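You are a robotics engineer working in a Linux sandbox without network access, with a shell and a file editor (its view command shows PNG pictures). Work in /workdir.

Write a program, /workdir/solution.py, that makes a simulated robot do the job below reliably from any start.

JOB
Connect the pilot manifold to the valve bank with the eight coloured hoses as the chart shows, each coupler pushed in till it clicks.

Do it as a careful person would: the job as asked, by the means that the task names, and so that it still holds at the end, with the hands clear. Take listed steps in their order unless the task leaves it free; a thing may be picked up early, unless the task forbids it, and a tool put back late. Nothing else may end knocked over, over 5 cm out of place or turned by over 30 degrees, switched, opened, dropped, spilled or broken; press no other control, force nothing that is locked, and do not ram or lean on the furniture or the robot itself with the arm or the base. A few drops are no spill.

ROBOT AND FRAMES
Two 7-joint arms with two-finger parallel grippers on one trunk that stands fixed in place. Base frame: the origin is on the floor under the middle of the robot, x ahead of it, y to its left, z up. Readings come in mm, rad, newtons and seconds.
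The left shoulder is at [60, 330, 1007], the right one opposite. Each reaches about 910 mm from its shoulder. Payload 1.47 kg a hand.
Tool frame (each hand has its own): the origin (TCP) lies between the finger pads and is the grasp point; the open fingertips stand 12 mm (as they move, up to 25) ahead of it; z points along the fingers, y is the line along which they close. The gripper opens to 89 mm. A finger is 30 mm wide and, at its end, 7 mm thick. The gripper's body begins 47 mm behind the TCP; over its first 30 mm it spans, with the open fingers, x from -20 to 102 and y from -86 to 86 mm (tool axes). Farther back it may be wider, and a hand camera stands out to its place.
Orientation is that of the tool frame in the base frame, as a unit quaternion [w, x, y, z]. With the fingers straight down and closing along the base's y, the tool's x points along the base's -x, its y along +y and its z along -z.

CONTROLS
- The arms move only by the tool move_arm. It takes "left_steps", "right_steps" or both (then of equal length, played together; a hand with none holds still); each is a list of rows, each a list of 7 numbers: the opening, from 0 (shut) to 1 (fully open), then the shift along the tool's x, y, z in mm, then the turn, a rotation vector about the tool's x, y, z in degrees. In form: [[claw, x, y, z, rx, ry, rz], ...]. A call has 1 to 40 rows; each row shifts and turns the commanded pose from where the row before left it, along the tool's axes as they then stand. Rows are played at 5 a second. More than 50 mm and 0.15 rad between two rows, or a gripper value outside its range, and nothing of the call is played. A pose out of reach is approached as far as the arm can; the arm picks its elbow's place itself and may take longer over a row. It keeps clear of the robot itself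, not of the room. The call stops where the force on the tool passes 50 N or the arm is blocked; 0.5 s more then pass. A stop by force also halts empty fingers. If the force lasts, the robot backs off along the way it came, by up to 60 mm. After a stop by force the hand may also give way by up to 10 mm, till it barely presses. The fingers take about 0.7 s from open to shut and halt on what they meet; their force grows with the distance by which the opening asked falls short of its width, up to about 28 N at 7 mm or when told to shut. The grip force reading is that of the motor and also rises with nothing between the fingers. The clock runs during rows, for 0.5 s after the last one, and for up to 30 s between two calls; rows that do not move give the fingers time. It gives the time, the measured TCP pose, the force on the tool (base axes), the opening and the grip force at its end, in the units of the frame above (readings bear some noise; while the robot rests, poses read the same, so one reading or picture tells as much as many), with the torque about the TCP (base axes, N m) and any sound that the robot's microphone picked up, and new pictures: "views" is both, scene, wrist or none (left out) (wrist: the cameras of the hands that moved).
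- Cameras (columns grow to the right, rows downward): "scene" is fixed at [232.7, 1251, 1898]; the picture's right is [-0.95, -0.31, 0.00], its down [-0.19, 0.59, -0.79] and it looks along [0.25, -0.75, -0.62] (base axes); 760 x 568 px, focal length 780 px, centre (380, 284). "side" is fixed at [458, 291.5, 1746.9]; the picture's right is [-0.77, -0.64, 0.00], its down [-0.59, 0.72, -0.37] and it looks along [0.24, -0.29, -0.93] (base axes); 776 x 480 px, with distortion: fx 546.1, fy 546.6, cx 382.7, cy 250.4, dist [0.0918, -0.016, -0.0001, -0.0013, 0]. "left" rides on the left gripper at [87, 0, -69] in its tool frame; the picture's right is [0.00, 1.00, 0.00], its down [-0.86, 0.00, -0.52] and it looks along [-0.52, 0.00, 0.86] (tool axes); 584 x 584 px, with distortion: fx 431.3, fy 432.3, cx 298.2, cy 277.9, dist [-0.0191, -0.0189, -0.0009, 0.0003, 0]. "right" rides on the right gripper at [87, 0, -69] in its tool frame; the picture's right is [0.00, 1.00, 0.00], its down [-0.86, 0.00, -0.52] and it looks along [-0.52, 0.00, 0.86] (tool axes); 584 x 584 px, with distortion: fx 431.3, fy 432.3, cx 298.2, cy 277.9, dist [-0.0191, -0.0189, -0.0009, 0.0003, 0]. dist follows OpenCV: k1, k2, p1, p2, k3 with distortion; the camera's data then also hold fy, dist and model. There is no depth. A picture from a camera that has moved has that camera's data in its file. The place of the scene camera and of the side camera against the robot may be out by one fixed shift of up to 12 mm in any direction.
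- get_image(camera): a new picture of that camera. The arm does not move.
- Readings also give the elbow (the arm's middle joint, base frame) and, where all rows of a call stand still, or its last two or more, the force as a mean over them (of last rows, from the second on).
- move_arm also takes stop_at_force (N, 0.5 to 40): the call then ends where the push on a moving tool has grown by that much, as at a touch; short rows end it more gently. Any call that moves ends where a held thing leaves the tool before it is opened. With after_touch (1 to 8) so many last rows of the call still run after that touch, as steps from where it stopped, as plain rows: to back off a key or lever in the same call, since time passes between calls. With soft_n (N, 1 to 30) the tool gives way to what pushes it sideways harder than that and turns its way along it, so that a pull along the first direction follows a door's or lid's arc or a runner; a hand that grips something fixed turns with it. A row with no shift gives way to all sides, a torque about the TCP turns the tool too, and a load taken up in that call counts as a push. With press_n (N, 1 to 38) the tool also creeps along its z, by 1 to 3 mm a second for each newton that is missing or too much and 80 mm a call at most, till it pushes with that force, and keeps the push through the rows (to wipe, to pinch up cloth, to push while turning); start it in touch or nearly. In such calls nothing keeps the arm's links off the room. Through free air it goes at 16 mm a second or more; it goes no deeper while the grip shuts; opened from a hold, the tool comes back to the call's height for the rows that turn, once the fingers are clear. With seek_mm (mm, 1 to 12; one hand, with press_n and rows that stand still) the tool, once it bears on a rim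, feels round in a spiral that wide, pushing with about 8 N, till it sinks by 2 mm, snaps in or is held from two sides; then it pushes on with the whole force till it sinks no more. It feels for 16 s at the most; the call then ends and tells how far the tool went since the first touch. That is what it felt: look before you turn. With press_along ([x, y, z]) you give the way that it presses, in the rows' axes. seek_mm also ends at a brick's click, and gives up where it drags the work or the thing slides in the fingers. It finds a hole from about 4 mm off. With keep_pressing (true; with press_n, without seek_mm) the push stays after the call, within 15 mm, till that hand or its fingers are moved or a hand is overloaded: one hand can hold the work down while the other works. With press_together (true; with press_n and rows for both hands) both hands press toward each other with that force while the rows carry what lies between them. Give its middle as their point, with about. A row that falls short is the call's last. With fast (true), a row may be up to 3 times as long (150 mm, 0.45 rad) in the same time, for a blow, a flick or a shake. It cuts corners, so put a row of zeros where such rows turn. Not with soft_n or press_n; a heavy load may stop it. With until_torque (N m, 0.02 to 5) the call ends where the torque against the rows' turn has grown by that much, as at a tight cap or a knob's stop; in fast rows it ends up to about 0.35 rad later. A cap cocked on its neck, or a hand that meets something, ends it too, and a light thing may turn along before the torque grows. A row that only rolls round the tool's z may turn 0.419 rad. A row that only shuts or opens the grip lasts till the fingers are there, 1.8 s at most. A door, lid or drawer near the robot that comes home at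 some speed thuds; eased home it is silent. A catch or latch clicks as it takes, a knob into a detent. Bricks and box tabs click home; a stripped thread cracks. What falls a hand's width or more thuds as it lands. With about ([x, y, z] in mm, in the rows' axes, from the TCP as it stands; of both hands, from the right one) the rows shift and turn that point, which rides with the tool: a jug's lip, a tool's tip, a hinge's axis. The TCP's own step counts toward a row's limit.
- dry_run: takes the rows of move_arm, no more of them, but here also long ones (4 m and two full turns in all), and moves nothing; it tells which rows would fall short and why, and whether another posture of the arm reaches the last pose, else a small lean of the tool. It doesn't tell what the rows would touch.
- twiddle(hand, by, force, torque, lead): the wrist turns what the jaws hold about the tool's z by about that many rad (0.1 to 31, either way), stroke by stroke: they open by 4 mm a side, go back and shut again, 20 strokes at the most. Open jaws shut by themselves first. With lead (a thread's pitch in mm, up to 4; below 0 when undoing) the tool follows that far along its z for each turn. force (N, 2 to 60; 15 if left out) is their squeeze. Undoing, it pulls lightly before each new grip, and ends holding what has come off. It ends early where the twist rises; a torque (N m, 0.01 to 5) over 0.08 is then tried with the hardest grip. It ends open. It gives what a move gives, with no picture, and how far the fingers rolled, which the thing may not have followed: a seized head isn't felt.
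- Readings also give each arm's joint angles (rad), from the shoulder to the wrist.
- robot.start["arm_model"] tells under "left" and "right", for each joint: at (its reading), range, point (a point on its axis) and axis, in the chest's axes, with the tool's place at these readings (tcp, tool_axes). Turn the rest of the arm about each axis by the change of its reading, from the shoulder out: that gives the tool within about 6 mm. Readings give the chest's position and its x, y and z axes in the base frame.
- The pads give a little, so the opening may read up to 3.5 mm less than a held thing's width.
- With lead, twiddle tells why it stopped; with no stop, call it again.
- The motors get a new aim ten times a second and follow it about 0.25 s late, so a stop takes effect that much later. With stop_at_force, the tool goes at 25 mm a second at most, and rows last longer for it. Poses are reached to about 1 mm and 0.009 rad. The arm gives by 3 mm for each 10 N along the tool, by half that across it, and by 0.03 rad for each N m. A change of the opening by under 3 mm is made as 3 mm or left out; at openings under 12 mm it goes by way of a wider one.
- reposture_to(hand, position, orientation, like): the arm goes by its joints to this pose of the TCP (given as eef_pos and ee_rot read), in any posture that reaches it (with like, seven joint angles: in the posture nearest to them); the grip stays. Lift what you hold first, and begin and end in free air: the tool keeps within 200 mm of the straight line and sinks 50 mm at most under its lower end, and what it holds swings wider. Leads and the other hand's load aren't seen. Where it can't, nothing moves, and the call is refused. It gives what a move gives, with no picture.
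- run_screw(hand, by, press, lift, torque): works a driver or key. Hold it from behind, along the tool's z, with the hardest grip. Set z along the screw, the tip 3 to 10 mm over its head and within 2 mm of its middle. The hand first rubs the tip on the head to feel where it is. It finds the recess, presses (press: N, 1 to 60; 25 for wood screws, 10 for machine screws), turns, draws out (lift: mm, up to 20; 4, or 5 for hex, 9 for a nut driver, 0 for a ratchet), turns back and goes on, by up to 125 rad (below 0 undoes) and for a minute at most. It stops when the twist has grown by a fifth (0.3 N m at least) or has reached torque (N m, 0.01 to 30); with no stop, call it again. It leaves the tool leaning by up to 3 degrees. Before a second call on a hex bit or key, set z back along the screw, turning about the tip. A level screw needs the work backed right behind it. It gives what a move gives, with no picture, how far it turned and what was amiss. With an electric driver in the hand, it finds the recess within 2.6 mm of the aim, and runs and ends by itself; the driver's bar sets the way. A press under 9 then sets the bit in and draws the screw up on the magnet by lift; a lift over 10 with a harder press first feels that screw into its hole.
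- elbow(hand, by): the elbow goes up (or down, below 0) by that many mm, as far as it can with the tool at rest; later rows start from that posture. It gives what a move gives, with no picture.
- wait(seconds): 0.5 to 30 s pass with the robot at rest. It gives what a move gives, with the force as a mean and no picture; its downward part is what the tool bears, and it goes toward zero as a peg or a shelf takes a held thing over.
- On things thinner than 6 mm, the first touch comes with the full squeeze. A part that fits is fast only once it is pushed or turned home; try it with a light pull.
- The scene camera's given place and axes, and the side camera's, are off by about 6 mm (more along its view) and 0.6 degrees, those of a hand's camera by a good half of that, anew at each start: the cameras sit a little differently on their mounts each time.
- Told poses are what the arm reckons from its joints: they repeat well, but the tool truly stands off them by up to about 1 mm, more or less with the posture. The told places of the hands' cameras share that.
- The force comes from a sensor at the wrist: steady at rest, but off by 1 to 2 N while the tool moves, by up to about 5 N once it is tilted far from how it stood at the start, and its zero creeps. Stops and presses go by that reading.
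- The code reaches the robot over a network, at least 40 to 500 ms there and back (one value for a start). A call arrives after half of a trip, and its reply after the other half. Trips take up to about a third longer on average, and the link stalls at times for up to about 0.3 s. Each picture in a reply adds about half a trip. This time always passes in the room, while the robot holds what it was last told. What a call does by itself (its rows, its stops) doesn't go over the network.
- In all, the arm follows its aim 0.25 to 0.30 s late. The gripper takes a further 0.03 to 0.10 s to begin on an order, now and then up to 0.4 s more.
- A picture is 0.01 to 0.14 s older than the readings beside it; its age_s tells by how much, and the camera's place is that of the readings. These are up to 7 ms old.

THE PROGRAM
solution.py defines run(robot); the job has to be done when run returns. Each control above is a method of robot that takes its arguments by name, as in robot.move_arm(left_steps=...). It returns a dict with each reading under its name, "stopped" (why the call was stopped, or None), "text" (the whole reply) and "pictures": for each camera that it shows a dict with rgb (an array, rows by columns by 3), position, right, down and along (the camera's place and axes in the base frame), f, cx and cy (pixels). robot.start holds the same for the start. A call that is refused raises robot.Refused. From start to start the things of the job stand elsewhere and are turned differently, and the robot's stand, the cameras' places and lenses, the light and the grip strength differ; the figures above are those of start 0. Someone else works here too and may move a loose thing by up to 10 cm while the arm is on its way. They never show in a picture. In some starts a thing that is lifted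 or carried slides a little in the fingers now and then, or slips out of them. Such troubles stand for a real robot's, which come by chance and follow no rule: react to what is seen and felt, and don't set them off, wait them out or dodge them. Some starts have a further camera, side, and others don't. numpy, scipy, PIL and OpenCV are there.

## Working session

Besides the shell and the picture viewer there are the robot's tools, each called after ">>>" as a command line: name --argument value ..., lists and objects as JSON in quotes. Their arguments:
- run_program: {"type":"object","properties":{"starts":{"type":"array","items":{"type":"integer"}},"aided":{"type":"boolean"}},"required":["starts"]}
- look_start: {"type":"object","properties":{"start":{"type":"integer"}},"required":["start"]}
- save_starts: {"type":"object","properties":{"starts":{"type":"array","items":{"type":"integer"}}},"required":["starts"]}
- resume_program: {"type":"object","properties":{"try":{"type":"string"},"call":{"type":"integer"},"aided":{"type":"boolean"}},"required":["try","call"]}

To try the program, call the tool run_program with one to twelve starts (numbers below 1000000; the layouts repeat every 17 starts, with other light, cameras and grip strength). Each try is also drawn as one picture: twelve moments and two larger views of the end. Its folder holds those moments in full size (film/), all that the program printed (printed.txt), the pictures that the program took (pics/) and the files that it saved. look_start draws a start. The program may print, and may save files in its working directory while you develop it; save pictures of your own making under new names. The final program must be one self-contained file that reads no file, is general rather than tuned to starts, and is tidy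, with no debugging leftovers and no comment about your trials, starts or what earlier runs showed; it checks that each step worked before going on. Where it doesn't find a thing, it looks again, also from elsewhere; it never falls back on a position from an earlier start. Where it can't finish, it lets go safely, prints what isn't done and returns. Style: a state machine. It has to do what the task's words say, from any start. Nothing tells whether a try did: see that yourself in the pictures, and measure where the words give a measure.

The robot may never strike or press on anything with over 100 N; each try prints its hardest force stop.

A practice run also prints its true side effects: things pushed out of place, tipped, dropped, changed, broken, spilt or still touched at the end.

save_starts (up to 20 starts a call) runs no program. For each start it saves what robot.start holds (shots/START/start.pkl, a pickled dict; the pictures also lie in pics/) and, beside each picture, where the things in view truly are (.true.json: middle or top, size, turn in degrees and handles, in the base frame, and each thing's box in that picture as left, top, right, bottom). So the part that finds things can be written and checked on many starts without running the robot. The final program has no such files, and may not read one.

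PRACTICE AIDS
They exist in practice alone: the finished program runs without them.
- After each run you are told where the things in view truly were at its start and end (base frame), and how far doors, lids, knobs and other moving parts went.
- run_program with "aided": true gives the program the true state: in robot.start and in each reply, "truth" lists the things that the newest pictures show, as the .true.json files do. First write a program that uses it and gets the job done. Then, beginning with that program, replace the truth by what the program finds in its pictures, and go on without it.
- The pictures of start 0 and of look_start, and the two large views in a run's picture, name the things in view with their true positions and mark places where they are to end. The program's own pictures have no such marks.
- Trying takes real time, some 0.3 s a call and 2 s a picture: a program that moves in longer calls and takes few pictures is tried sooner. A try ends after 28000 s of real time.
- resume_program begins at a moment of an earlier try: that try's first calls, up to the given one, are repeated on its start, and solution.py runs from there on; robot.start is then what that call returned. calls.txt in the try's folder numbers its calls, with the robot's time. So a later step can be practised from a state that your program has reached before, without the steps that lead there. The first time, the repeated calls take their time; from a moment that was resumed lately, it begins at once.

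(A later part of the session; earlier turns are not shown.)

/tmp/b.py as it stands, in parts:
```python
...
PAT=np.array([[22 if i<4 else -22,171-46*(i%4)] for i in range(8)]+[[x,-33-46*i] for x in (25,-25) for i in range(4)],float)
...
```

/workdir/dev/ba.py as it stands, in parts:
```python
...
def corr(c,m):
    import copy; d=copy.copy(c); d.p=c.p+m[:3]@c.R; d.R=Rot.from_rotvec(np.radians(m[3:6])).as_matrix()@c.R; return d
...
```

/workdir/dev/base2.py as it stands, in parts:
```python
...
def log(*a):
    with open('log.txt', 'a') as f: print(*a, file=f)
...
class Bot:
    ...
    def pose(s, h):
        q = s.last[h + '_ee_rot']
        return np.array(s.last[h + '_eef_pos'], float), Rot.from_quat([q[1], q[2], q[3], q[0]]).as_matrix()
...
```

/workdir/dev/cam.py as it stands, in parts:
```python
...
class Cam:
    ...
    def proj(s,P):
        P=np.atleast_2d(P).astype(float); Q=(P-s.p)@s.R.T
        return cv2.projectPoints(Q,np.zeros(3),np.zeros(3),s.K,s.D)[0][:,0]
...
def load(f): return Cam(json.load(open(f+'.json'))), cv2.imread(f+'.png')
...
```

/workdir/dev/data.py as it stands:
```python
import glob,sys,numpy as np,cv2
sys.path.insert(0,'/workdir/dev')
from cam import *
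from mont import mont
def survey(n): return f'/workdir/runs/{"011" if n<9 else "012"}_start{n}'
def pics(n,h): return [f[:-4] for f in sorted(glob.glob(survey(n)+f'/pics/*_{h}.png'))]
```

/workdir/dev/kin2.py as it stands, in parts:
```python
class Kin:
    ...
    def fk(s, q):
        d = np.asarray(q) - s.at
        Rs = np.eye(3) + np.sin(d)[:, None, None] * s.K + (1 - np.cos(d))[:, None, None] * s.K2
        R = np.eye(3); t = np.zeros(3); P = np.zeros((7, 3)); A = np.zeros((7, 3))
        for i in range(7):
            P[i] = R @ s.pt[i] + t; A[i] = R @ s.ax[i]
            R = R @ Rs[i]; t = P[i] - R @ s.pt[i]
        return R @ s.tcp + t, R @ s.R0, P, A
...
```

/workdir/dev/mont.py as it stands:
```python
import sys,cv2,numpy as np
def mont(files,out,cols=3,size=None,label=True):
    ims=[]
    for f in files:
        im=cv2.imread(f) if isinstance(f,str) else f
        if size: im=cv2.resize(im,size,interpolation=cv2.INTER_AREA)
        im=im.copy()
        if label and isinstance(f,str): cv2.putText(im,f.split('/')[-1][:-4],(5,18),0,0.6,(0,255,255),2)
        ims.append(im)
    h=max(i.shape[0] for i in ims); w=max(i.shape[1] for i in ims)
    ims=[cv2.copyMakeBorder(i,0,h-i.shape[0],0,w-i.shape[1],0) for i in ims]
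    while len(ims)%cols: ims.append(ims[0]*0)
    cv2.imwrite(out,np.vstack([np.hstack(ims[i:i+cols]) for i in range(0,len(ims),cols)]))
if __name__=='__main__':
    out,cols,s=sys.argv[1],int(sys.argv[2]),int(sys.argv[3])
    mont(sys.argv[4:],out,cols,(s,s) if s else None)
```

```bash
cd /workdir && cat > /tmp/b3.py <<'E'
exec(open('/tmp/b.py').read().split('def solve')[0])
exec(open('dev/base2.py').read()); exec(open('dev/kin2.py').read())
import copy
st=pickle.load(open('shots/0/start.pkl','rb')); KIN={h:Kin(st,h) for h in ('left','right')}
def joints(n,h,c):
    L=[r for r in pickle.load(open(survey(n)+'/log.pkl','rb')) if 'time' in r]
    def cp(r):
        q=r[h+'_ee_rot']; return np.array(r[h+'_eef_pos'])+Rot.from_quat([*q[1:],q[0]]).apply([87,0,-69])
    r=min(L,key=lambda r:np.linalg.norm(cp(r)-c.p)); return KIN[h].fk(r[h+'_joint angles'])[2:]
def solve(n,ks,jw,foc=False):
    O={h:[o for o in OBS[n][h] if o[0] in ks] for h in OBS[n]}
    G=[(hi,oo[0][1],[o[2] for o in oo],np.array([o[3] for o in oo]),joints(n,h,oo[0][1])) for hi,h in enumerate(O) for k in set(o[0] for o in O[h]) for oo in [[o for o in O[h] if o[0]==k]]]
    def res(v):
        a=np.radians(v[15]); P=np.c_[PAT@np.array([[np.cos(a),np.sin(a)],[-np.sin(a),np.cos(a)]]),np.zeros(16)]+v[12:15]; r=[]
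        for hi,c0,J,uv,(Pj,Aj) in G:
            c=corr(c0,v[6*hi:6*hi+6]); d=np.radians(v[18+7*hi:25+7*hi]); c.p=c.p+d@np.cross(Aj,c.p-Pj); c.R=c.R@Rot.from_rotvec(d@Aj).as_matrix().T
            c.K=c.K.copy(); c.K[0,0]*=1+v[16+hi]/100; c.K[1,1]*=1+v[16+hi]/100; Q=P[J]
            r.append(((c.proj(Q)-uv)*np.linalg.norm(Q-c.p,axis=1)[:,None]/431).ravel())
        return np.concatenate(r+[v[:12]*np.tile([.1,.1,.1,1,1,1],2)*0.5,v[16:18]*(0.5 if foc else 100),v[18:]*jw])
    s=least_squares(res,np.r_[np.zeros(12),702,0,789,0,0,0,np.zeros(14)],loss='soft_l1',f_scale=0.5); return s.x,np.median(abs(s.fun[:-28]))*1.48
if __name__=='__main__':
  for n in (0,2,3,7,8,10,11,15):
    a,ra=solve(n,range(10),1000); b,rb=solve(n,range(10),1); print(n,'%.2f %.2f'%(ra,rb),b[12:16],b[18:],b[:12]-a[:12])
E
python3 /tmp/b3.py | cut -c1-1500
```

```text
0 0.37 0.25 [702.17  -1.12 788.97  -0.02] [ 0.12 -0.02 -0.24 -0.01  0.02 -0.12  0.04 -0.12  0.11  0.11 -0.11 -0.04  0.09  0.14] [ 1.27 -2.3   0.34  0.56  0.08  0.04 -0.07  0.13 -0.44 -0.07  0.02  0.19]
2 0.44 0.21 [702.21  -1.07 790.03  -0.37] [ 0.16  0.15 -0.02 -0.3  -0.11  0.03  0.06 -0.39 -0.19  0.19  0.15 -0.02  0.12  0.05] [ 0.47 -1.2  -0.42  0.26 -0.01 -0.05 -0.06  1.26 -0.81 -0.32  0.03  0.1 ]
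3 0.37 0.24 [703.43  -1.34 790.34   0.12] [ 0.04  0.01 -0.05 -0.15  0.07  0.08 -0.09  0.01 -0.1  -0.09 -0.01 -0.12 -0.03 -0.03] [ 0.82 -1.71  0.03  0.3   0.01  0.18  0.73  0.42  0.62 -0.18  0.13  0.08]
7 0.50 0.25 [700.6   -0.75 789.57  -0.16] [ 0.02  0.03 -0.04  0.04 -0.07 -0.01  0.02 -0.2  -0.43  0.18  0.58  0.12  0.08  0.04] [ 1.05 -0.13 -0.79  0.16  0.03 -0.13  0.78  2.17  0.22 -0.6   0.11  0.01]
8 0.18 0.12 [702.73   0.85 789.53   0.08] [-0.01 -0.03 -0.02 -0.01 -0.03 -0.01  0.05  0.11 -0.06 -0.09  0.    0.01 -0.05  0.01] [-0.23  0.06  0.18 -0.05  0.   -0.06 -0.04 -0.7   0.48  0.11 -0.02 -0.04]
10 0.54 0.16 [702.6   -0.65 789.07   0.  ] [ 0.07  0.12  0.03 -0.07 -0.05  0.05 -0.04  0.02  0.02  0.02 -0.08 -0.18 -0.05 -0.04] [-0.43  0.31 -0.2  -0.1  -0.08  0.06  0.69  1.28  0.18 -0.08 -0.03  0.04]
11 0.61 0.29 [702.82  -2.64 789.19  -0.47] [ 0.39  0.12 -0.16 -0.24 -0.09  0.15  0.03 -0.28 -0.19  0.13  0.24  0.03 -0.21  0.04] [-1.63 -0.29  0.65 -0.11 -0.14 -0.02 -1.39  0.38 -0.22  0.07 -0.29 -0.01]
15 0.45 0.09 [702.03  -1.85 789.16  -0.05] [ 0.12  0.04 -0.02 -0.01 -0.01 -0.01  0.01 -0.11 -0.24  0.14  0.04 -0.12  0.13 -0.  ] [-0.6   0.15 -0.06 -0.08 -0.08  0.01  0.82  1.03  0.68 -0.24  0.02  0.03]
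```

```bash
cd /workdir && cat > /tmp/c.py <<'E'
import sys; sys.path.insert(0,'dev')
from data import *
np.set_printoptions(precision=0,suppress=True,linewidth=200)
for n in (0,3,7,11,14):
  for h,s in (('left',1),('right',-1)):
    out=[]
    for k in range(0,10):
        c,im=load(pics(n,h)[k]); P=np.array([[x,s*y,740] for x in range(660,760,4) for y in range(250,300,4)]); uv=c.proj(P).round().astype(int)
        ok=(uv>=0).all(1)&(uv<584).all(1)&((P-c.p)@c.R[2]>0)
        P2=np.array([[702,s*y,781] for y in (56,102,148)]); u2=c.proj(P2).round().astype(int); o2=(u2>=0).all(1)&(u2<584).all(1)
        out.append(str(np.median(im[uv[ok,1],uv[ok,0]],0).astype(int)) if ok.sum()>30 else '-')
    print(n,h,*out)
E
python3 /tmp/c.py; python3 - <<'E'
import pickle
s=pickle.load(open('/workdir/shots/0/start.pkl','rb')); print(s['arm_model']['left']['range']); print(s['pictures']['left'].keys())
L=pickle.load(open('/workdir/runs/011_start0/log.pkl','rb')); print(L[8]['text'])
E
```

```text
0 left [63 70 71] [63 70 71] [60 67 68] [61 68 69] - [59 66 67] [61 68 68] [65 72 74] - [67 75 76]
0 right [72 77 72] [76 82 77] [80 86 80] [83 89 83] - [87 92 85] [80 85 78] [83 88 82] - [77 82 76]
3 left [27 29 31] [71 75 79] [76 80 84] [74 78 83] - [68 71 76] [67 71 76] [57 59 63] - [63 66 70]
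3 right [74 81 89] [76 83 90] [70 76 83] [83 90 98] - [82 89 96] [76 82 88] [68 73 78] - [64 70 76]
7 left [26 29 31] [68 74 80] [63 68 73] [69 76 81] - [66 72 77] [66 72 80] [65 71 77] - [70 76 82]
7 right [55 68 89] [48 60 80] [55 68 90] [55 68 89] - [53 66 87] [51 64 84] [59 72 94] - [50 63 83]
11 left [31 35 38] [ 91 100 104] [79 87 91] [84 93 96] - [77 84 88] [78 86 90] [70 78 82] - [80 88 92]
11 right [ 86  96 101] [ 88  98 104] [70 79 83] [83 92 97] - [ 90  99 104] [ 91 101 104] [70 77 80] - [75 84 89]
14 left [72 74 72] [70 71 70] [65 67 66] [73 75 73] - [65 67 65] [67 69 67] [67 69 68] - [76 78 76]
14 right [83 87 90] [ 93  97 101] [82 86 89] [83 87 90] - [89 92 95] [87 90 93] [94 97 99] - [83 87 90]
[[-3.05433, 3.05433], [-2.02458, 2.05949], [-3.05433, 3.05433], [-0.05236, 3.15905], [-3.05433, 3.05433], [-1.65806, 3.10669], [-3.05433, 3.05433]]
dict_keys(['position', 'right', 'down', 'along', 'f', 'cx', 'cy', 'fy', 'dist', 'model', 'age_s', 'rgb'])
time: 13.7
left_eef_pos: [740.3, 229.4, 1000.3]
left_ee_rot: [0.002, 0.964, 0.0, 0.265]
left_force: [-0.2, 0.1, 0.6]
left_wrist_torque: [-0.01, 0.01, -0.01]
left_finger_gap: 89.0
left_grip_force: 0.1
left_joint angles: [0.272, 0.38, -0.127, 1.662, -0.061, 0.574, 0.209]
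left_elbow: [213.1, 294.1, 1259.9]
right_eef_pos: [639.4, -220.0, 1070.1]
right_ee_rot: [0.001, 0.964, 0.0, 0.267]
right_force: [-0.3, -0.5, -0.6]
right_wrist_torque: [0.05, -0.08, 0.03]
right_finger_gap: 89.0
right_grip_force: 0.1
right_joint angles: [0.415, 0.003, -0.199, 1.948, -0.183, 0.67, 0.33]
right_elbow: [112.0, -318.1, 1300.0]
left joints allow a turn about the tool's z of: [3.665, -3.316]
chest position: [-0.0, -0.0, 1007.1]
chest axes: [[1.0, 0.0, 0.0001], [0.0, 1.0, 0.0], [-0.0001, 0.0, 1.0]]
```

```bash
mkdir -p /workdir/dev/s && cd /workdir/dev/s && cat > 00_head.py <<'E'
"""Connects the pilot manifold to the valve bank with the eight coloured hoses.

For each hose, one hand takes a coupler off the table and lets the hose hang, and the other hand
catches the second coupler. Both couplers are then set into their ports and pushed till they click.
Lengths are in mm, angles in degrees and forces in N.
"""
from collections import Counter, namedtuple

import cv2
import numpy as np
from scipy import ndimage
from scipy.optimize import least_squares, minimize
from scipy.spatial.transform import Rotation

# The chart, in an order that leaves the way to each port open: the far row before the near one.
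CHART = {
    'red': ('1', 'BOOM B'),
    'yellow': ('3', 'STEER B'),
    'green': ('4', 'DRIVE A'),
    'purple': ('7', 'SHAKER B'),
    'blue': ('2', 'SHAKER A'),
    'teal': ('8', 'DRIVE B'),
    'orange': ('5', 'BOOM A'),
    'white': ('6', 'STEER A'),
}
HUES = {'red': 0, 'orange': 21, 'yellow': 52, 'green': 130, 'teal': 190, 'blue': 221, 'purple': 265}

# The port mouths, from the middle of the block that the manifold and the valve bank make up.
PORTS = {str(i + 1): (22 if i < 4 else -22, 171 - 46 * (i % 4), 0) for i in range(8)}
PORTS.update({f'{valve} {row}': (25 if row == 'B' else -25, -33 - 46 * i, 0)
              for i, valve in enumerate(('BOOM', 'SHAKER', 'STEER', 'DRIVE')) for row in 'AB'})
PORT_HEIGHT = 49          # of the mouths over the table
BENCH_HEIGHT = 740        # rough height of the table, to begin the search with

# A coupler from its tip to its hose: start and end along the axis, radius, whether it is coloured.
COUPLER = ((-26.5, -14, 3.2, False), (-14, -7, 8.6, False), (-7, 15, 8.7, True),
           (15, 26.5, 4.2, False), (26.5, 36, 3.0, True))
TIP = 26.5                # from a coupler's middle to its tip
NIPPLE = 12.5             # how deep a coupler goes in
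LYING = 7                 # height of a lying coupler's axis

HANDS = ('left', 'right')
SIDE = {'left': 1, 'right': -1}
OTHER = {'left': 'right', 'right': 'left'}
FULL_GAP = 89
FINGERTIP = 23            # how far the nearly shut fingers reach past the TCP
LEAN = 12                 # of the fingers to a held coupler; it keeps the wrist off the table

# Joint angles typical of an arm that reaches down from above, and of one that reaches in level.
FROM_ABOVE = (0, 0, 0, 2, 0, 1, 0)
LEVEL = (-0.27, 0.81, 0.70, 2.37, 0.02, -1.24, -0.50)

X, Y, Z = np.eye(3)
Pose = namedtuple('Pose', 'at axes')
Coupler = namedtuple('Coupler', 'middle axis')    # the axis points from the tip to the hose
Grasp = namedtuple('Grasp', 'hand pose gap crowding')


# ---------------------------------------------------------------------------------- geometry

def vec(*values):
    return np.array(values, float)


def unit(vector):
    return vector / np.linalg.norm(vector)


def turn(axis, degrees):
    return Rotation.from_rotvec(axis * np.radians(degrees)).as_matrix()


def heading(yaw):
    return turn(Z, yaw) @ X


def facing(yaw, raised):
    """Tool axes with the fingers raised from straight down toward a heading, the camera on top."""
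    return turn(Z, yaw) @ turn(Y, -raised) @ np.diag([1.0, -1.0, -1.0])


def holding(axis, ahead):
    """Tool axes for holding a coupler along an axis, with the fingers coming along 'ahead'."""
    axis = unit(axis)
    ahead = unit(ahead - axis * (axis @ ahead))
    return np.column_stack([axis, np.cross(ahead, axis), ahead]) @ turn(Y, -LEAN)


def shifted(pose, by):
    return Pose(pose.at + by, pose.axes)


def between(first, last, share):
    twist = Rotation.from_matrix(first.axes.T @ last.axes).as_rotvec()
    return Pose(first.at + (last.at - first.at) * share,
                first.axes @ Rotation.from_rotvec(twist * share).as_matrix())


def angle_between(first, last):
    return np.degrees(Rotation.from_matrix(first.axes.T @ last.axes).magnitude())


def box_corners(low, high):
    return np.array([(x, y, z) for x in (low[0], high[0]) for y in (low[1], high[1])
                     for z in (low[2], high[2])], float)


class Block:
    """The manifold and the valve bank on their common base plate."""

    def __init__(self, x, y, z, yaw):
        self.middle, self.yaw, self.axes = vec(x, y, z), yaw, turn(Z, yaw)
        self.table = z - PORT_HEIGHT

    def place(self, points):
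        return self.middle + np.asarray(points, float) @ self.axes.T

    def ports(self):
        return self.place(list(PORTS.values()))

    def outline(self):
        plate = box_corners((-52, -240, -PORT_HEIGHT), (52, 220, -PORT_HEIGHT))
        return self.place(np.vstack([plate, box_corners((-50, -208, -8), (50, 200, 0))]))

    def distance(self, points, with_hoses):
        """How far points are from the block, or from it and the hoses that arch over it."""
        local = (points - self.middle) @ self.axes
        beyond = np.abs(local) - (45, 195, 240 if with_hoses else 0)
        beyond[local[:, 2] < 0, 2] = 0
        return np.linalg.norm(np.maximum(beyond, 0), axis=1)


E
cat > 20_vision.py <<'E'
# ------------------------------------------------------------------------------------ vision

class Picture:
    """A hand camera's picture, corrected for its mount, in units of the table's colour."""

    def __init__(self, data, mount=(0,) * 6, grey=1):
        axes = np.array([data['right'], data['down'], data['along']], float)
        self.position = np.asarray(data['position'], float) + mount[:3] @ axes
        self.axes = Rotation.from_rotvec(np.radians(mount[3:])).as_matrix() @ axes
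        self.data, self.grey = data, grey

    def pixels(self):
        return (np.asarray(self.data['rgb']) / self.grey).astype(np.float32)

    def project(self, points):
        local = (points - self.position) @ self.axes.T
        depth = np.maximum(local[..., 2], 1)
        x, y = local[..., 0] / depth, local[..., 1] / depth
        square = np.minimum(x * x + y * y, 1.5)
        k1, k2, p1, p2, k3 = self.data.get('dist', (0,) * 5)
        gain = 1 + square * (k1 + square * (k2 + square * k3))
        u = x * gain + 2 * p1 * x * y + p2 * (square + 2 * x * x)
        v = y * gain + 2 * p2 * x * y + p1 * (square + 2 * y * y)
        return np.stack([u * self.data['f'] + self.data['cx'],
                         v * self.data.get('fy', self.data['f']) + self.data['cy']], axis=-1)

    def from_above(self, xs, ys, z):
        """The picture laid on a level grid (rows along x), and which cells it covers."""
        x, y = np.meshgrid(xs, ys, indexing='ij')
        uv = self.project(np.stack([x, y, np.full(x.shape, z)], axis=-1)).astype(np.float32)
        image = self.pixels()
        seen = np.all((uv > 1) & (uv < vec(*image.shape[1::-1]) - 2), axis=-1)
        return cv2.remap(image, uv, None, cv2.INTER_LINEAR, borderMode=cv2.BORDER_REPLICATE), seen


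def ramp(values, low, high):
    return np.clip((values - low) / (high - low), 0, 1)


def paint(image, colour):
    """How much each pixel looks like a hose's colour, from 0 to 1."""
    hue, saturation, value = cv2.split(cv2.cvtColor(image, cv2.COLOR_RGB2HSV))
    if colour == 'white':
        return ramp(value, 1.4, 2.0) * ramp(saturation, 0.4, 0.3)
    off = np.abs((hue - HUES[colour] + 180) % 360 - 180)
    width = 18 if colour == 'yellow' else 11
    return (off < width) * ramp(saturation, 0.25, 0.5) * ramp(saturation * value, 0.1, 0.25)


def port_mouths(picture, middle, reach):
    """Centres of the dark round mouths within a reach (x, y) of a point, on that point's level."""
    fine = 2
    xs, ys = (middle[i] + np.arange(-reach[i], reach[i], 1 / fine) for i in (0, 1))
    image, seen = picture.from_above(xs, ys, middle[2])
    light = cv2.GaussianBlur((image * picture.grey).mean(axis=2) + 40, (0, 0), 0.8)
    angles = np.arange(24) * np.pi / 12
    rays = np.column_stack([np.cos(angles), np.sin(angles)]) * fine

    def ring(radius):
        steps = np.rint(-radius * rays).astype(int)
        return np.array([np.roll(light, step, axis=(0, 1)) for step in steps], np.float32)

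    contrast = np.sort(np.log(ring(5.7) / ring(3.2)), axis=0)[:12].mean(axis=0)
    peaks = (contrast == ndimage.maximum_filter(contrast, 10 * fine)) & (contrast > 0.04)
    radii = np.arange(2.6, 6.3, 0.1)
    basis = np.column_stack([rays / fine, np.ones(len(rays))])
    mouths = []
    for centre in np.argwhere(peaks & ndimage.minimum_filter(seen, 14 * fine)).astype(float):
        for _ in range(2):
            spokes = centre[:, None, None] + rays.T[:, :, None] * radii
            rise = np.gradient(ndimage.map_coordinates(light, spokes, order=1), axis=1)
            weight = np.maximum(rise, 0) ** 3 + 1e-9
            rim = weight @ radii / weight.sum(axis=1)
            circle = np.linalg.lstsq(basis, rim, rcond=None)[0]
            centre += circle[:2] * fine
        if abs(circle[2] - 4.4) < 0.7 and np.std(rim - basis @ circle) < 0.35:
            mouths.append((xs[0] + centre[0] / fine, ys[0] + centre[1] / fine, middle[2]))
    return np.array(mouths).reshape(-1, 3)


def find_block(picture):
    """The block where its pattern of ports fits the mouths in a picture best, or None."""
    mouths = port_mouths(picture, vec(700, 0, BENCH_HEIGHT + PORT_HEIGHT), (150, 320))
    best, best_score = None, 7
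    for yaw in np.arange(-20, 20.1, 1.0):
        pattern = Block(0, 0, 0, yaw).ports()
        for middle in (mouths[:, None] - pattern).reshape(-1, 3):
            off = np.linalg.norm(mouths[:, None] - middle - pattern, axis=2).min(axis=0)
            score = ramp(off, 12, 0).sum()
            if score > best_score:
                best, best_score = Block(*middle, yaw), score
    return best


def calibrate(views, block):
    """Fits the block's place and both cameras' mounts to the ports seen in (hand, data) views."""
    sightings = []
    for hand, data in views:
        picture = Picture(data)
        mouths = port_mouths(picture, block.middle, (80, 220))
        off = np.linalg.norm(mouths[:, None] - block.ports(), axis=2)
        pairs = [(i, j) for i, j in np.argwhere(off < 16) if off[i, j] == off[:, j].min()]
        if len(pairs) > 2:
            found, ports = np.transpose(pairs)
            sightings.append((HANDS.index(hand), data, ports, picture.project(mouths[found])))

    def misfit(values):
        mounts, places = values[:12].reshape(2, 6), Block(*values[12:]).ports()
        errors = [(mounts * (0.1, 0.1, 0.05, 0.8, 0.8, 0.8)).ravel()]
        for hand, data, ports, pixels in sightings:
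            picture = Picture(data, mounts[hand])
            scale = np.linalg.norm(places[ports] - picture.position, axis=1) / data['f']
            errors.append(((picture.project(places[ports]) - pixels) * scale[:, None]).ravel())
        return np.concatenate(errors)

    fit = least_squares(misfit, np.r_[np.zeros(12), block.middle, block.yaw],
                        loss='soft_l1', f_scale=0.5)
    return Block(*fit.x[12:]), dict(zip(HANDS, fit.x[:12].reshape(2, 6)))


class Evidence:
    """What a picture says for and against a coupler of one colour being at a given place."""

    def __init__(self, picture, colour):
        self.picture = picture
        image = cv2.GaussianBlur(picture.pixels(), (0, 0), 0.7)
        coloured = paint(image, colour)
        metal = ramp(image.min(axis=2), 1.2, 1.7)
        if colour != 'white':
            metal = metal * (1 - coloured) - coloured
        self.layers = np.dstack([2 * coloured - 1, metal - 0.15, -coloured]).astype(np.float32)

    def hide(self, corners):
        """Leaves out the part of the picture that a box covers."""
        outline = cv2.convexHull(np.rint(self.picture.project(corners)).astype(np.int32))
        cv2.fillConvexPoly(self.layers, outline, (0, 0, 0))

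    def score(self, coupler):
        """Near 1 where the coupler, as it would be drawn, covers its like in the picture."""
        offset = self.picture.position - coupler.middle
        across = unit(np.cross(coupler.axis, offset))
        angles = np.arange(16) * np.pi / 8
        circle = (np.outer(np.cos(angles), across)
                  + np.outer(np.sin(angles), np.cross(coupler.axis, across)))
        parts = sorted(COUPLER, key=lambda part: -abs(sum(part[:2]) / 2 - offset @ coupler.axis))
        rims = np.array([[coupler.axis * end + circle * part[2] for end in part[:2]]
                         for part in parts]).reshape(len(parts), -1, 3)
        outlines = self.picture.project(coupler.middle + rims)
        scale = self.picture.data['f'] / np.linalg.norm(offset)
        margin = int(2.5 * scale) + 1
        low = np.maximum(outlines.min(axis=(0, 1)).astype(int) - margin, 0)
        high = np.maximum(outlines.max(axis=(0, 1)).astype(int) + margin + 2, 0)
        window = self.layers[low[1]:high[1], low[0]:high[0]]
        if window.size == 0:
            return -1.0
        drawing = np.zeros(window.shape, np.uint8)
        for part, outline in zip(parts, outlines):
            corners = cv2.convexHull(np.rint((outline - low) * 16).astype(np.int32))
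            cv2.fillConvexPoly(drawing, corners, (255, 0, 0) if part[3] else (0, 255, 0),
                               cv2.LINE_AA, 4)
        covered = cv2.add(drawing[..., 0], drawing[..., 1])
        drawing[..., 2] = cv2.dilate(covered, np.ones((2 * margin + 1,) * 2, np.uint8)) - covered
        return float((drawing * window).sum()) / 255 / scale ** 2 / 650


def fit_coupler(evidences, shape, starts, steps):
    """The coupler shape(values) that suits the pictures best, with its score."""
    def cost(values):
        coupler = shape(values)
        return -np.mean([evidence.score(coupler) for evidence in evidences])

    values = np.array(min(starts, key=cost), float)
    for size in (1, 0.4):
        simplex = np.vstack([values, values + np.diag(steps) * size])
        values = minimize(cost, values, method='Nelder-Mead',
                          options=dict(initial_simplex=simplex, xatol=0.1, fatol=1e-3)).x
    return shape(values), -cost(values)


class TableMap:
    """The table top as some pictures show it, in cells of a square millimetre."""

    xs, ys = np.arange(440.0, 1040), np.arange(-660.0, 660)

    def __init__(self, pictures, block, plugged):
        self.pictures, self.table = pictures, block.table
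        shape = len(self.xs), len(self.ys)
        self.image, self.source = np.ones((*shape, 3), np.float32), np.full(shape, -1)
        nearest, self.blocked = np.full(shape, np.inf), np.zeros(shape, bool)
        for index, picture in enumerate(pictures):
            image, seen = picture.from_above(self.xs, self.ys, block.table + LYING)
            hidden = self.shadow(picture.position, block.outline())
            away = np.hypot(self.xs[:, None] - picture.position[0], self.ys - picture.position[1])
            better = seen & (away < nearest)
            nearest[better], self.source[better] = away[better], index
            self.image[better], self.blocked[better] = image[better], hidden[better]
        self.image[self.blocked] = 1
        smooth = cv2.GaussianBlur(self.image, (0, 0), 1)
        bright = smooth.max(axis=2) > 1.6
        things = bright | (np.ptp(smooth, axis=2) > 0.4)
        for colour in plugged:
            things &= ~ndimage.maximum_filter(paint(smooth, colour) > 0.3, 5)
        self.things = things | self.blocked
        solid = ndimage.minimum_filter(ndimage.maximum_filter(bright, 9), 51)
        self.boards = ndimage.maximum_filter(solid, 43) & (self.xs[:, None] > block.middle[0])

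    def cells(self, points):
        index = np.rint(points[..., :2] - (self.xs[0], self.ys[0])).astype(int)
        return (np.clip(index[..., 0], 0, len(self.xs) - 1),
                np.clip(index[..., 1], 0, len(self.ys) - 1))

    def shadow(self, eye, corners):
        """The cells that a convex body hides from an eye."""
        ground = eye + (corners - eye) * ((self.table - eye[2]) / (corners[:, 2:] - eye[2]))
        outline = np.rint(ground[:, 1::-1] - (self.ys[0], self.xs[0])).astype(np.int32)
        mask = np.zeros((len(self.xs), len(self.ys)), np.uint8)
        return cv2.fillConvexPoly(mask, cv2.convexHull(outline), 1) > 0

    def couplers(self, colour):
        """The couplers of a colour that lie on the table, the clearest first."""
        filled = cv2.blur(paint(self.image, colour), (13, 13)) * ~self.boards
        labels, count = ndimage.label(filled > 0.8)
        evidences = [Evidence(picture, colour) for picture in self.pictures]
        found = []
        for label, box in enumerate(ndimage.find_objects(labels), 1):
            if labels[box].size > 1500:
                continue
            cell = np.argwhere(labels[box] == label).mean(axis=0) + (box[0].start, box[1].start)
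            spot = cell + (self.xs[0], self.ys[0])
            starts = [(*(spot - back * heading(yaw)[:2]), yaw)
                      for yaw in range(0, 360, 15) for back in (0, 4)]
            coupler, score = fit_coupler(
                [evidences[self.source[self.cells(spot)]]],
                lambda v: Coupler(vec(v[0], v[1], self.table + LYING), heading(v[2])),
                starts, (2, 2, 8))
            note('coupler', colour, coupler, score)  # DEV
            if score > 0.45:
                found.append((score, coupler))
        return [coupler for _, coupler in sorted(found, key=lambda item: -item[0])[:2]]


E
cd /workdir && cat > dev/lib.py <<'E'
import sys,glob,json,pickle,time; sys.path.insert(0,'/workdir/dev')
NOTES=[]
def note(*a): NOTES.append(a)
for f in sorted(glob.glob('/workdir/dev/s/*.py')): exec(compile(open(f).read(),f,'exec'))
np.set_printoptions(precision=2,suppress=True,linewidth=200)
from mont import mont
def survey(n): return f'/workdir/runs/{"011" if n<9 else "012"}_start{n}'
def pics(n,h): return [f[:-4] for f in sorted(glob.glob(survey(n)+f'/pics/*_{h}.png'))]
def data(f):
    d=json.load(open(f+'.json')); d['rgb']=cv2.imread(f+'.png')[...,::-1].copy(); return d
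E
cat > /tmp/t1.py <<'E'
import sys; sys.path.insert(0,'/workdir/dev')
from lib import *
CAL={}
for n in range(17):
    t=time.time(); b=[find_block(Picture(data(pics(n,h)[1]))) for h in HANDS]; t1=time.time()
    B,M=calibrate([(h,data(pics(n,h)[k])) for h in HANDS for k in (1,4,6,7,8)],b[0] or b[1]); 
    G={}
    for h in HANDS:
        im,seen=Picture(data(pics(n,h)[1])).from_above(np.arange(560,900,4.),np.arange(-500,500,4.),740); G[h]=np.median(im[seen],0)
    print(n,[None if x is None else np.r_[x.middle[:2],x.yaw] for x in b],B.middle,round(B.yaw,2),'%.1f %.1f'%(t1-t,time.time()-t1))
    CAL[n]=(np.r_[B.middle,B.yaw],M,G)
pickle.dump(CAL,open('tmp/cal.pkl','wb'))
E
python3 /tmp/t1.py
```

```text
0 [array([701.21,   4.07,   0.  ]), array([702.34,  -2.1 ,   0.  ])] [701.31  -0.95 789.13] -0.15 0.9 1.2
1 [array([701.95,  -1.9 ,   0.  ]), array([701.98,  -0.78,   0.  ])] [701.61  -0.13 789.1 ] 0.14 1.0 1.2
2 [array([698.73,   5.29,   0.  ]), array([703.35,  -3.43,   0.  ])] [702.04   1.5  788.74] -0.18 1.0 1.2
3 [array([700.92,  -0.97,   0.  ]), array([698.88,   3.96,   0.  ])] [701.99  -0.41 789.54] -0.22 0.9 1.2
4 [array([701.05,  -3.13,   0.  ]), array([704.12,   1.3 ,   0.  ])] [702.05   0.05 788.96] -0.03 0.9 1.2
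5 [array([701.73,  -1.33,   0.  ]), array([707.24,   1.28,   0.  ])] [701.98   0.88 789.01] -0.1 0.9 1.1
6 [array([701.07,  -1.75,   0.  ]), array([699.04,  -1.66,   0.  ])] [700.76   0.51 789.03] -0.07 0.8 1.2
7 [array([701.45,  -1.39,   0.  ]), array([702.84,   4.52,   0.  ])] [703.19  -0.6  789.14] -0.05 0.8 1.2
8 [array([703.74,   0.81,   0.  ]), array([702.21,  -3.2 ,   0.  ])] [702.06   0.23 789.22] 0.14 0.8 1.2
9 [array([702.18,  -3.44,   0.  ]), array([698.56,  -5.36,   0.  ])] [702.17   0.19 789.4 ] -0.16 0.8 1.2
10 [array([703.22,  -0.58,   0.  ]), array([703.16,  -3.6 ,   0.  ])] [702.78   0.35 788.99] -0.18 0.8 1.2
11 [array([703.48,   3.73,   0.  ]), array([705.4 ,   0.75,   0.  ])] [702.21  -2.08 788.59] -0.07 0.8 1.2
12 [array([704.01,  -0.53,   0.  ]), array([704.75,  -2.06,   0.  ])] [701.97   0.13 789.55] -0.07 0.9 1.2
13 [array([700.8,  -0.4,   0. ]), array([701.32,  -3.3 ,   0.  ])] [700.71  -0.32 789.52] -0.03 0.9 1.2
14 [array([698.8 ,  -3.58,   0.  ]), array([703.05,   0.02,   0.  ])] [702.71  -0.72 789.39] -0.38 0.9 1.2
15 [array([702.02,   0.49,   0.  ]), array([701.12,  -5.28,   0.  ])] [702.33  -0.08 787.89] -0.28 1.0 1.2
16 [array([702.46,   0.64,   0.  ]), array([701.04,   1.08,   0.  ])] [702.19   0.01 789.01] 0.1 0.8 1.2
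```

```bash
cd /workdir && ls shots shots/0 shots/0/pics | head -50; cat > /tmp/t2.py <<'E'
import sys; sys.path.insert(0,'/workdir/dev')
from lib import *
CAL=pickle.load(open('tmp/cal.pkl','rb'))
def truth(n):
    T=[]
    for f in glob.glob(f'shots/{n}/pics/*.true.json'):
        d=json.load(open(f)); T+= d if isinstance(d,list) else d.get('things',[])
    return [t for t in T if 'coupler' in t['name']]
E=[];ims=[];FOUND={}
for n in range(17):
    b,M,G=CAL[n]; B=Block(*b); t=time.time()
    m=TableMap([Picture(data(pics(n,h)[1]),M[h],G[h]) for h in HANDS],B,[]); t1=time.time(); T=truth(n); line=[]
    vis=np.clip(m.image*70,0,255).astype(np.uint8); vis[m.things&~m.blocked]//=2; vis[m.things]+=60; vis[m.boards]=(0,0,160); vis=vis.copy()
    for col in CHART:
        NOTES.clear(); cs=m.couplers(col); FOUND[n,col]=[tuple(c) for c in cs]; line.append(col[:2]+':'+','.join('%.2f'%x[3] for x in NOTES))
        for c in cs:
            cv2.arrowedLine(vis,(int(c.middle[1]+660),int(c.middle[0]-440)),(int(c.middle[1]+660+c.axis[1]*40),int(c.middle[0]-440+c.axis[0]*40)),(0,255,0),2)
            tt=[t for t in T if t['name'].startswith(col)]
            if tt:
                t0=min(tt,key=lambda t:np.linalg.norm(t['centre']-c.middle)); e=c.middle-t0['centre']
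                if np.linalg.norm(e)<30: E.append([e@c.axis,e@np.cross(Z,c.axis),e[2],(np.degrees(np.arctan2(c.axis[1],c.axis[0]))-t0['yaw']-90+90)%180-90])
    print(n,*line,'%.1f %.1f'%(t1-t,time.time()-t1)); ims.append(cv2.resize(vis[::-1,::-1,::-1],None,fx=.47,fy=.47,interpolation=cv2.INTER_AREA))
E=np.array(E); print(len(E),E.mean(0),E.std(0),abs(E).max(0)); mont(ims[:15],'tmp/m.png',3); pickle.dump(FOUND,open('tmp/found.pkl','wb'))
E
python3 /tmp/t2.py
```

```text
shots:
0
1
10
11
12
13
14
15
16
2
3
4
5
6
7
8
9

shots/0:
pics
start.pkl

shots/0/pics:
000_left.json
000_left.png
000_left.true.json
000_right.json
000_right.png
000_right.true.json
000_scene.json
000_scene.png
000_scene.true.json
000_side.json
000_side.png
000_side.true.json
0 re:0.99,0.12 ye:1.09,1.16 gr:0.88,0.88 pu:0.76,0.85 bl:0.84,0.96 te:0.84,0.90 or:0.89,0.95 wh:0.57,0.69,0.61,0.79,0.82,0.96,0.67 0.3 1.1
1 re:0.93,0.91 ye:1.07,1.25 gr:0.87,0.90 pu:0.82,0.82 bl:0.83,0.90 te:0.39,0.87 or:0.80,0.97 wh:0.99,0.85,0.91 0.3 1.0
2 re:0.96,0.87 ye:1.07,1.27 gr:0.84,0.67 pu:0.83,0.70 bl:0.85,0.77 te:0.85,0.80 or:0.84,0.90 wh:1.24,0.55,0.85,0.89 0.3 1.0
3 re:0.98,0.94 ye:1.08,1.05 gr:0.86,0.85 pu:0.78,0.74 bl:0.85,0.90 te:0.83,0.85 or:0.84,0.94 wh:0.86,0.88,1.15 0.2 1.0
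4 re:0.95,0.94 ye:1.05,1.16 gr:0.65 pu:0.70,0.71 bl:0.86,0.81 te:0.83,0.79 or:0.87,0.89 wh:0.46,0.79,0.84 0.3 0.9
5 re:0.95,0.93 ye:0.94,1.06 gr:0.80,0.76 pu:0.70,0.79 bl:0.93,0.59 te:0.87,0.86,0.59 or:0.67,0.94 wh:0.84,0.89,0.43 0.2 1.0
6 re:0.94,1.04 ye:1.14,1.22 gr:0.85,0.81 pu:0.74,0.79 bl:0.85,0.84 te:0.86,0.85 or:0.86,0.93 wh:0.91,1.00,1.00,0.97 0.3 1.0
7 re:0.97,0.95 ye:1.13,1.16 gr:0.83,0.85 pu:0.82,0.77 bl:0.86,0.90 te:0.91,0.88,0.76 or:0.93,0.87 wh:1.16,0.53,1.00,0.94 0.2 1.0
8 re:0.92,0.97 ye:1.18,1.17 gr:0.93,0.85 pu:0.78,0.82 bl:0.91,0.85 te:0.71,0.86,0.83 or:0.92,0.88 wh:0.90,0.97,0.84,0.91 0.3 1.0
9 re:0.95,0.91 ye:1.07,1.11 gr:0.83,0.01 pu:0.80,0.62 bl:0.79,0.89 te:0.80,0.84 or:0.88,0.93 wh:0.50,0.76,0.54,1.09,0.74,0.73 0.2 1.0
10 re:0.95,0.84 ye:1.18,1.03 gr:0.86,0.84 pu:0.83,0.71 bl:0.86,0.86 te:0.86,0.81 or:0.84,0.91 wh:0.36,0.50,1.39,0.45,0.72,0.86,1.08 0.3 1.1
11 re:0.91,0.88 ye:1.04,1.11 gr:0.84,0.80 pu:0.80,0.57 bl:0.87,0.84 te:0.79,0.80 or:0.90,0.91 wh:0.51,0.50,0.84,0.81 0.2 0.9
12 re:0.91,0.89 ye:1.13,1.07 gr:0.82,0.81 pu:0.71,0.79 bl:0.79,0.86 te:0.89,0.98 or:0.84,0.93 wh:0.44,0.70,0.79,0.45,0.75,0.42,0.17,0.81,0.79 0.3 1.1
13 re:0.88,0.93 ye:1.12,1.14 gr:0.84,0.88 pu:0.77,0.77 bl:0.85,0.91 te:0.88,0.86,0.98 or:0.83,0.87 wh:0.59,0.57,1.52,0.55,0.81,0.84,0.61 0.2 1.1
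14 re:0.96,0.87 ye:1.14,1.18 gr:0.88,0.87 pu:0.76,0.80 bl:0.83,0.88 te:0.83,0.78 or:0.91,0.87 wh:0.39,0.78,0.45,0.61,1.54,0.45,0.71,0.80,0.85,1.32,1.26 0.3 1.2
15 re:0.98,0.93 ye:1.12,1.19 gr:0.86,0.83 pu:0.72,0.77 bl:0.82,0.85 te:0.86 or:0.94,0.80 wh:0.91,0.86,1.08,0.66 0.2 1.0
16 re:0.98,0.94 ye:1.06,1.17 gr:0.85,0.85 pu:0.87,0.70 bl:0.84,0.83 te:0.82,0.81 or:0.95,0.84 wh:0.55,0.67,0.41,0.94,1.59,0.94,0.57,0.11,0.79,0.83 0.3 1.2
167 [0.67 0.55 0.01 0.1 ] [1.17 1.13 0.71 0.76] [3.93 3.17 5.41 2.23]
```

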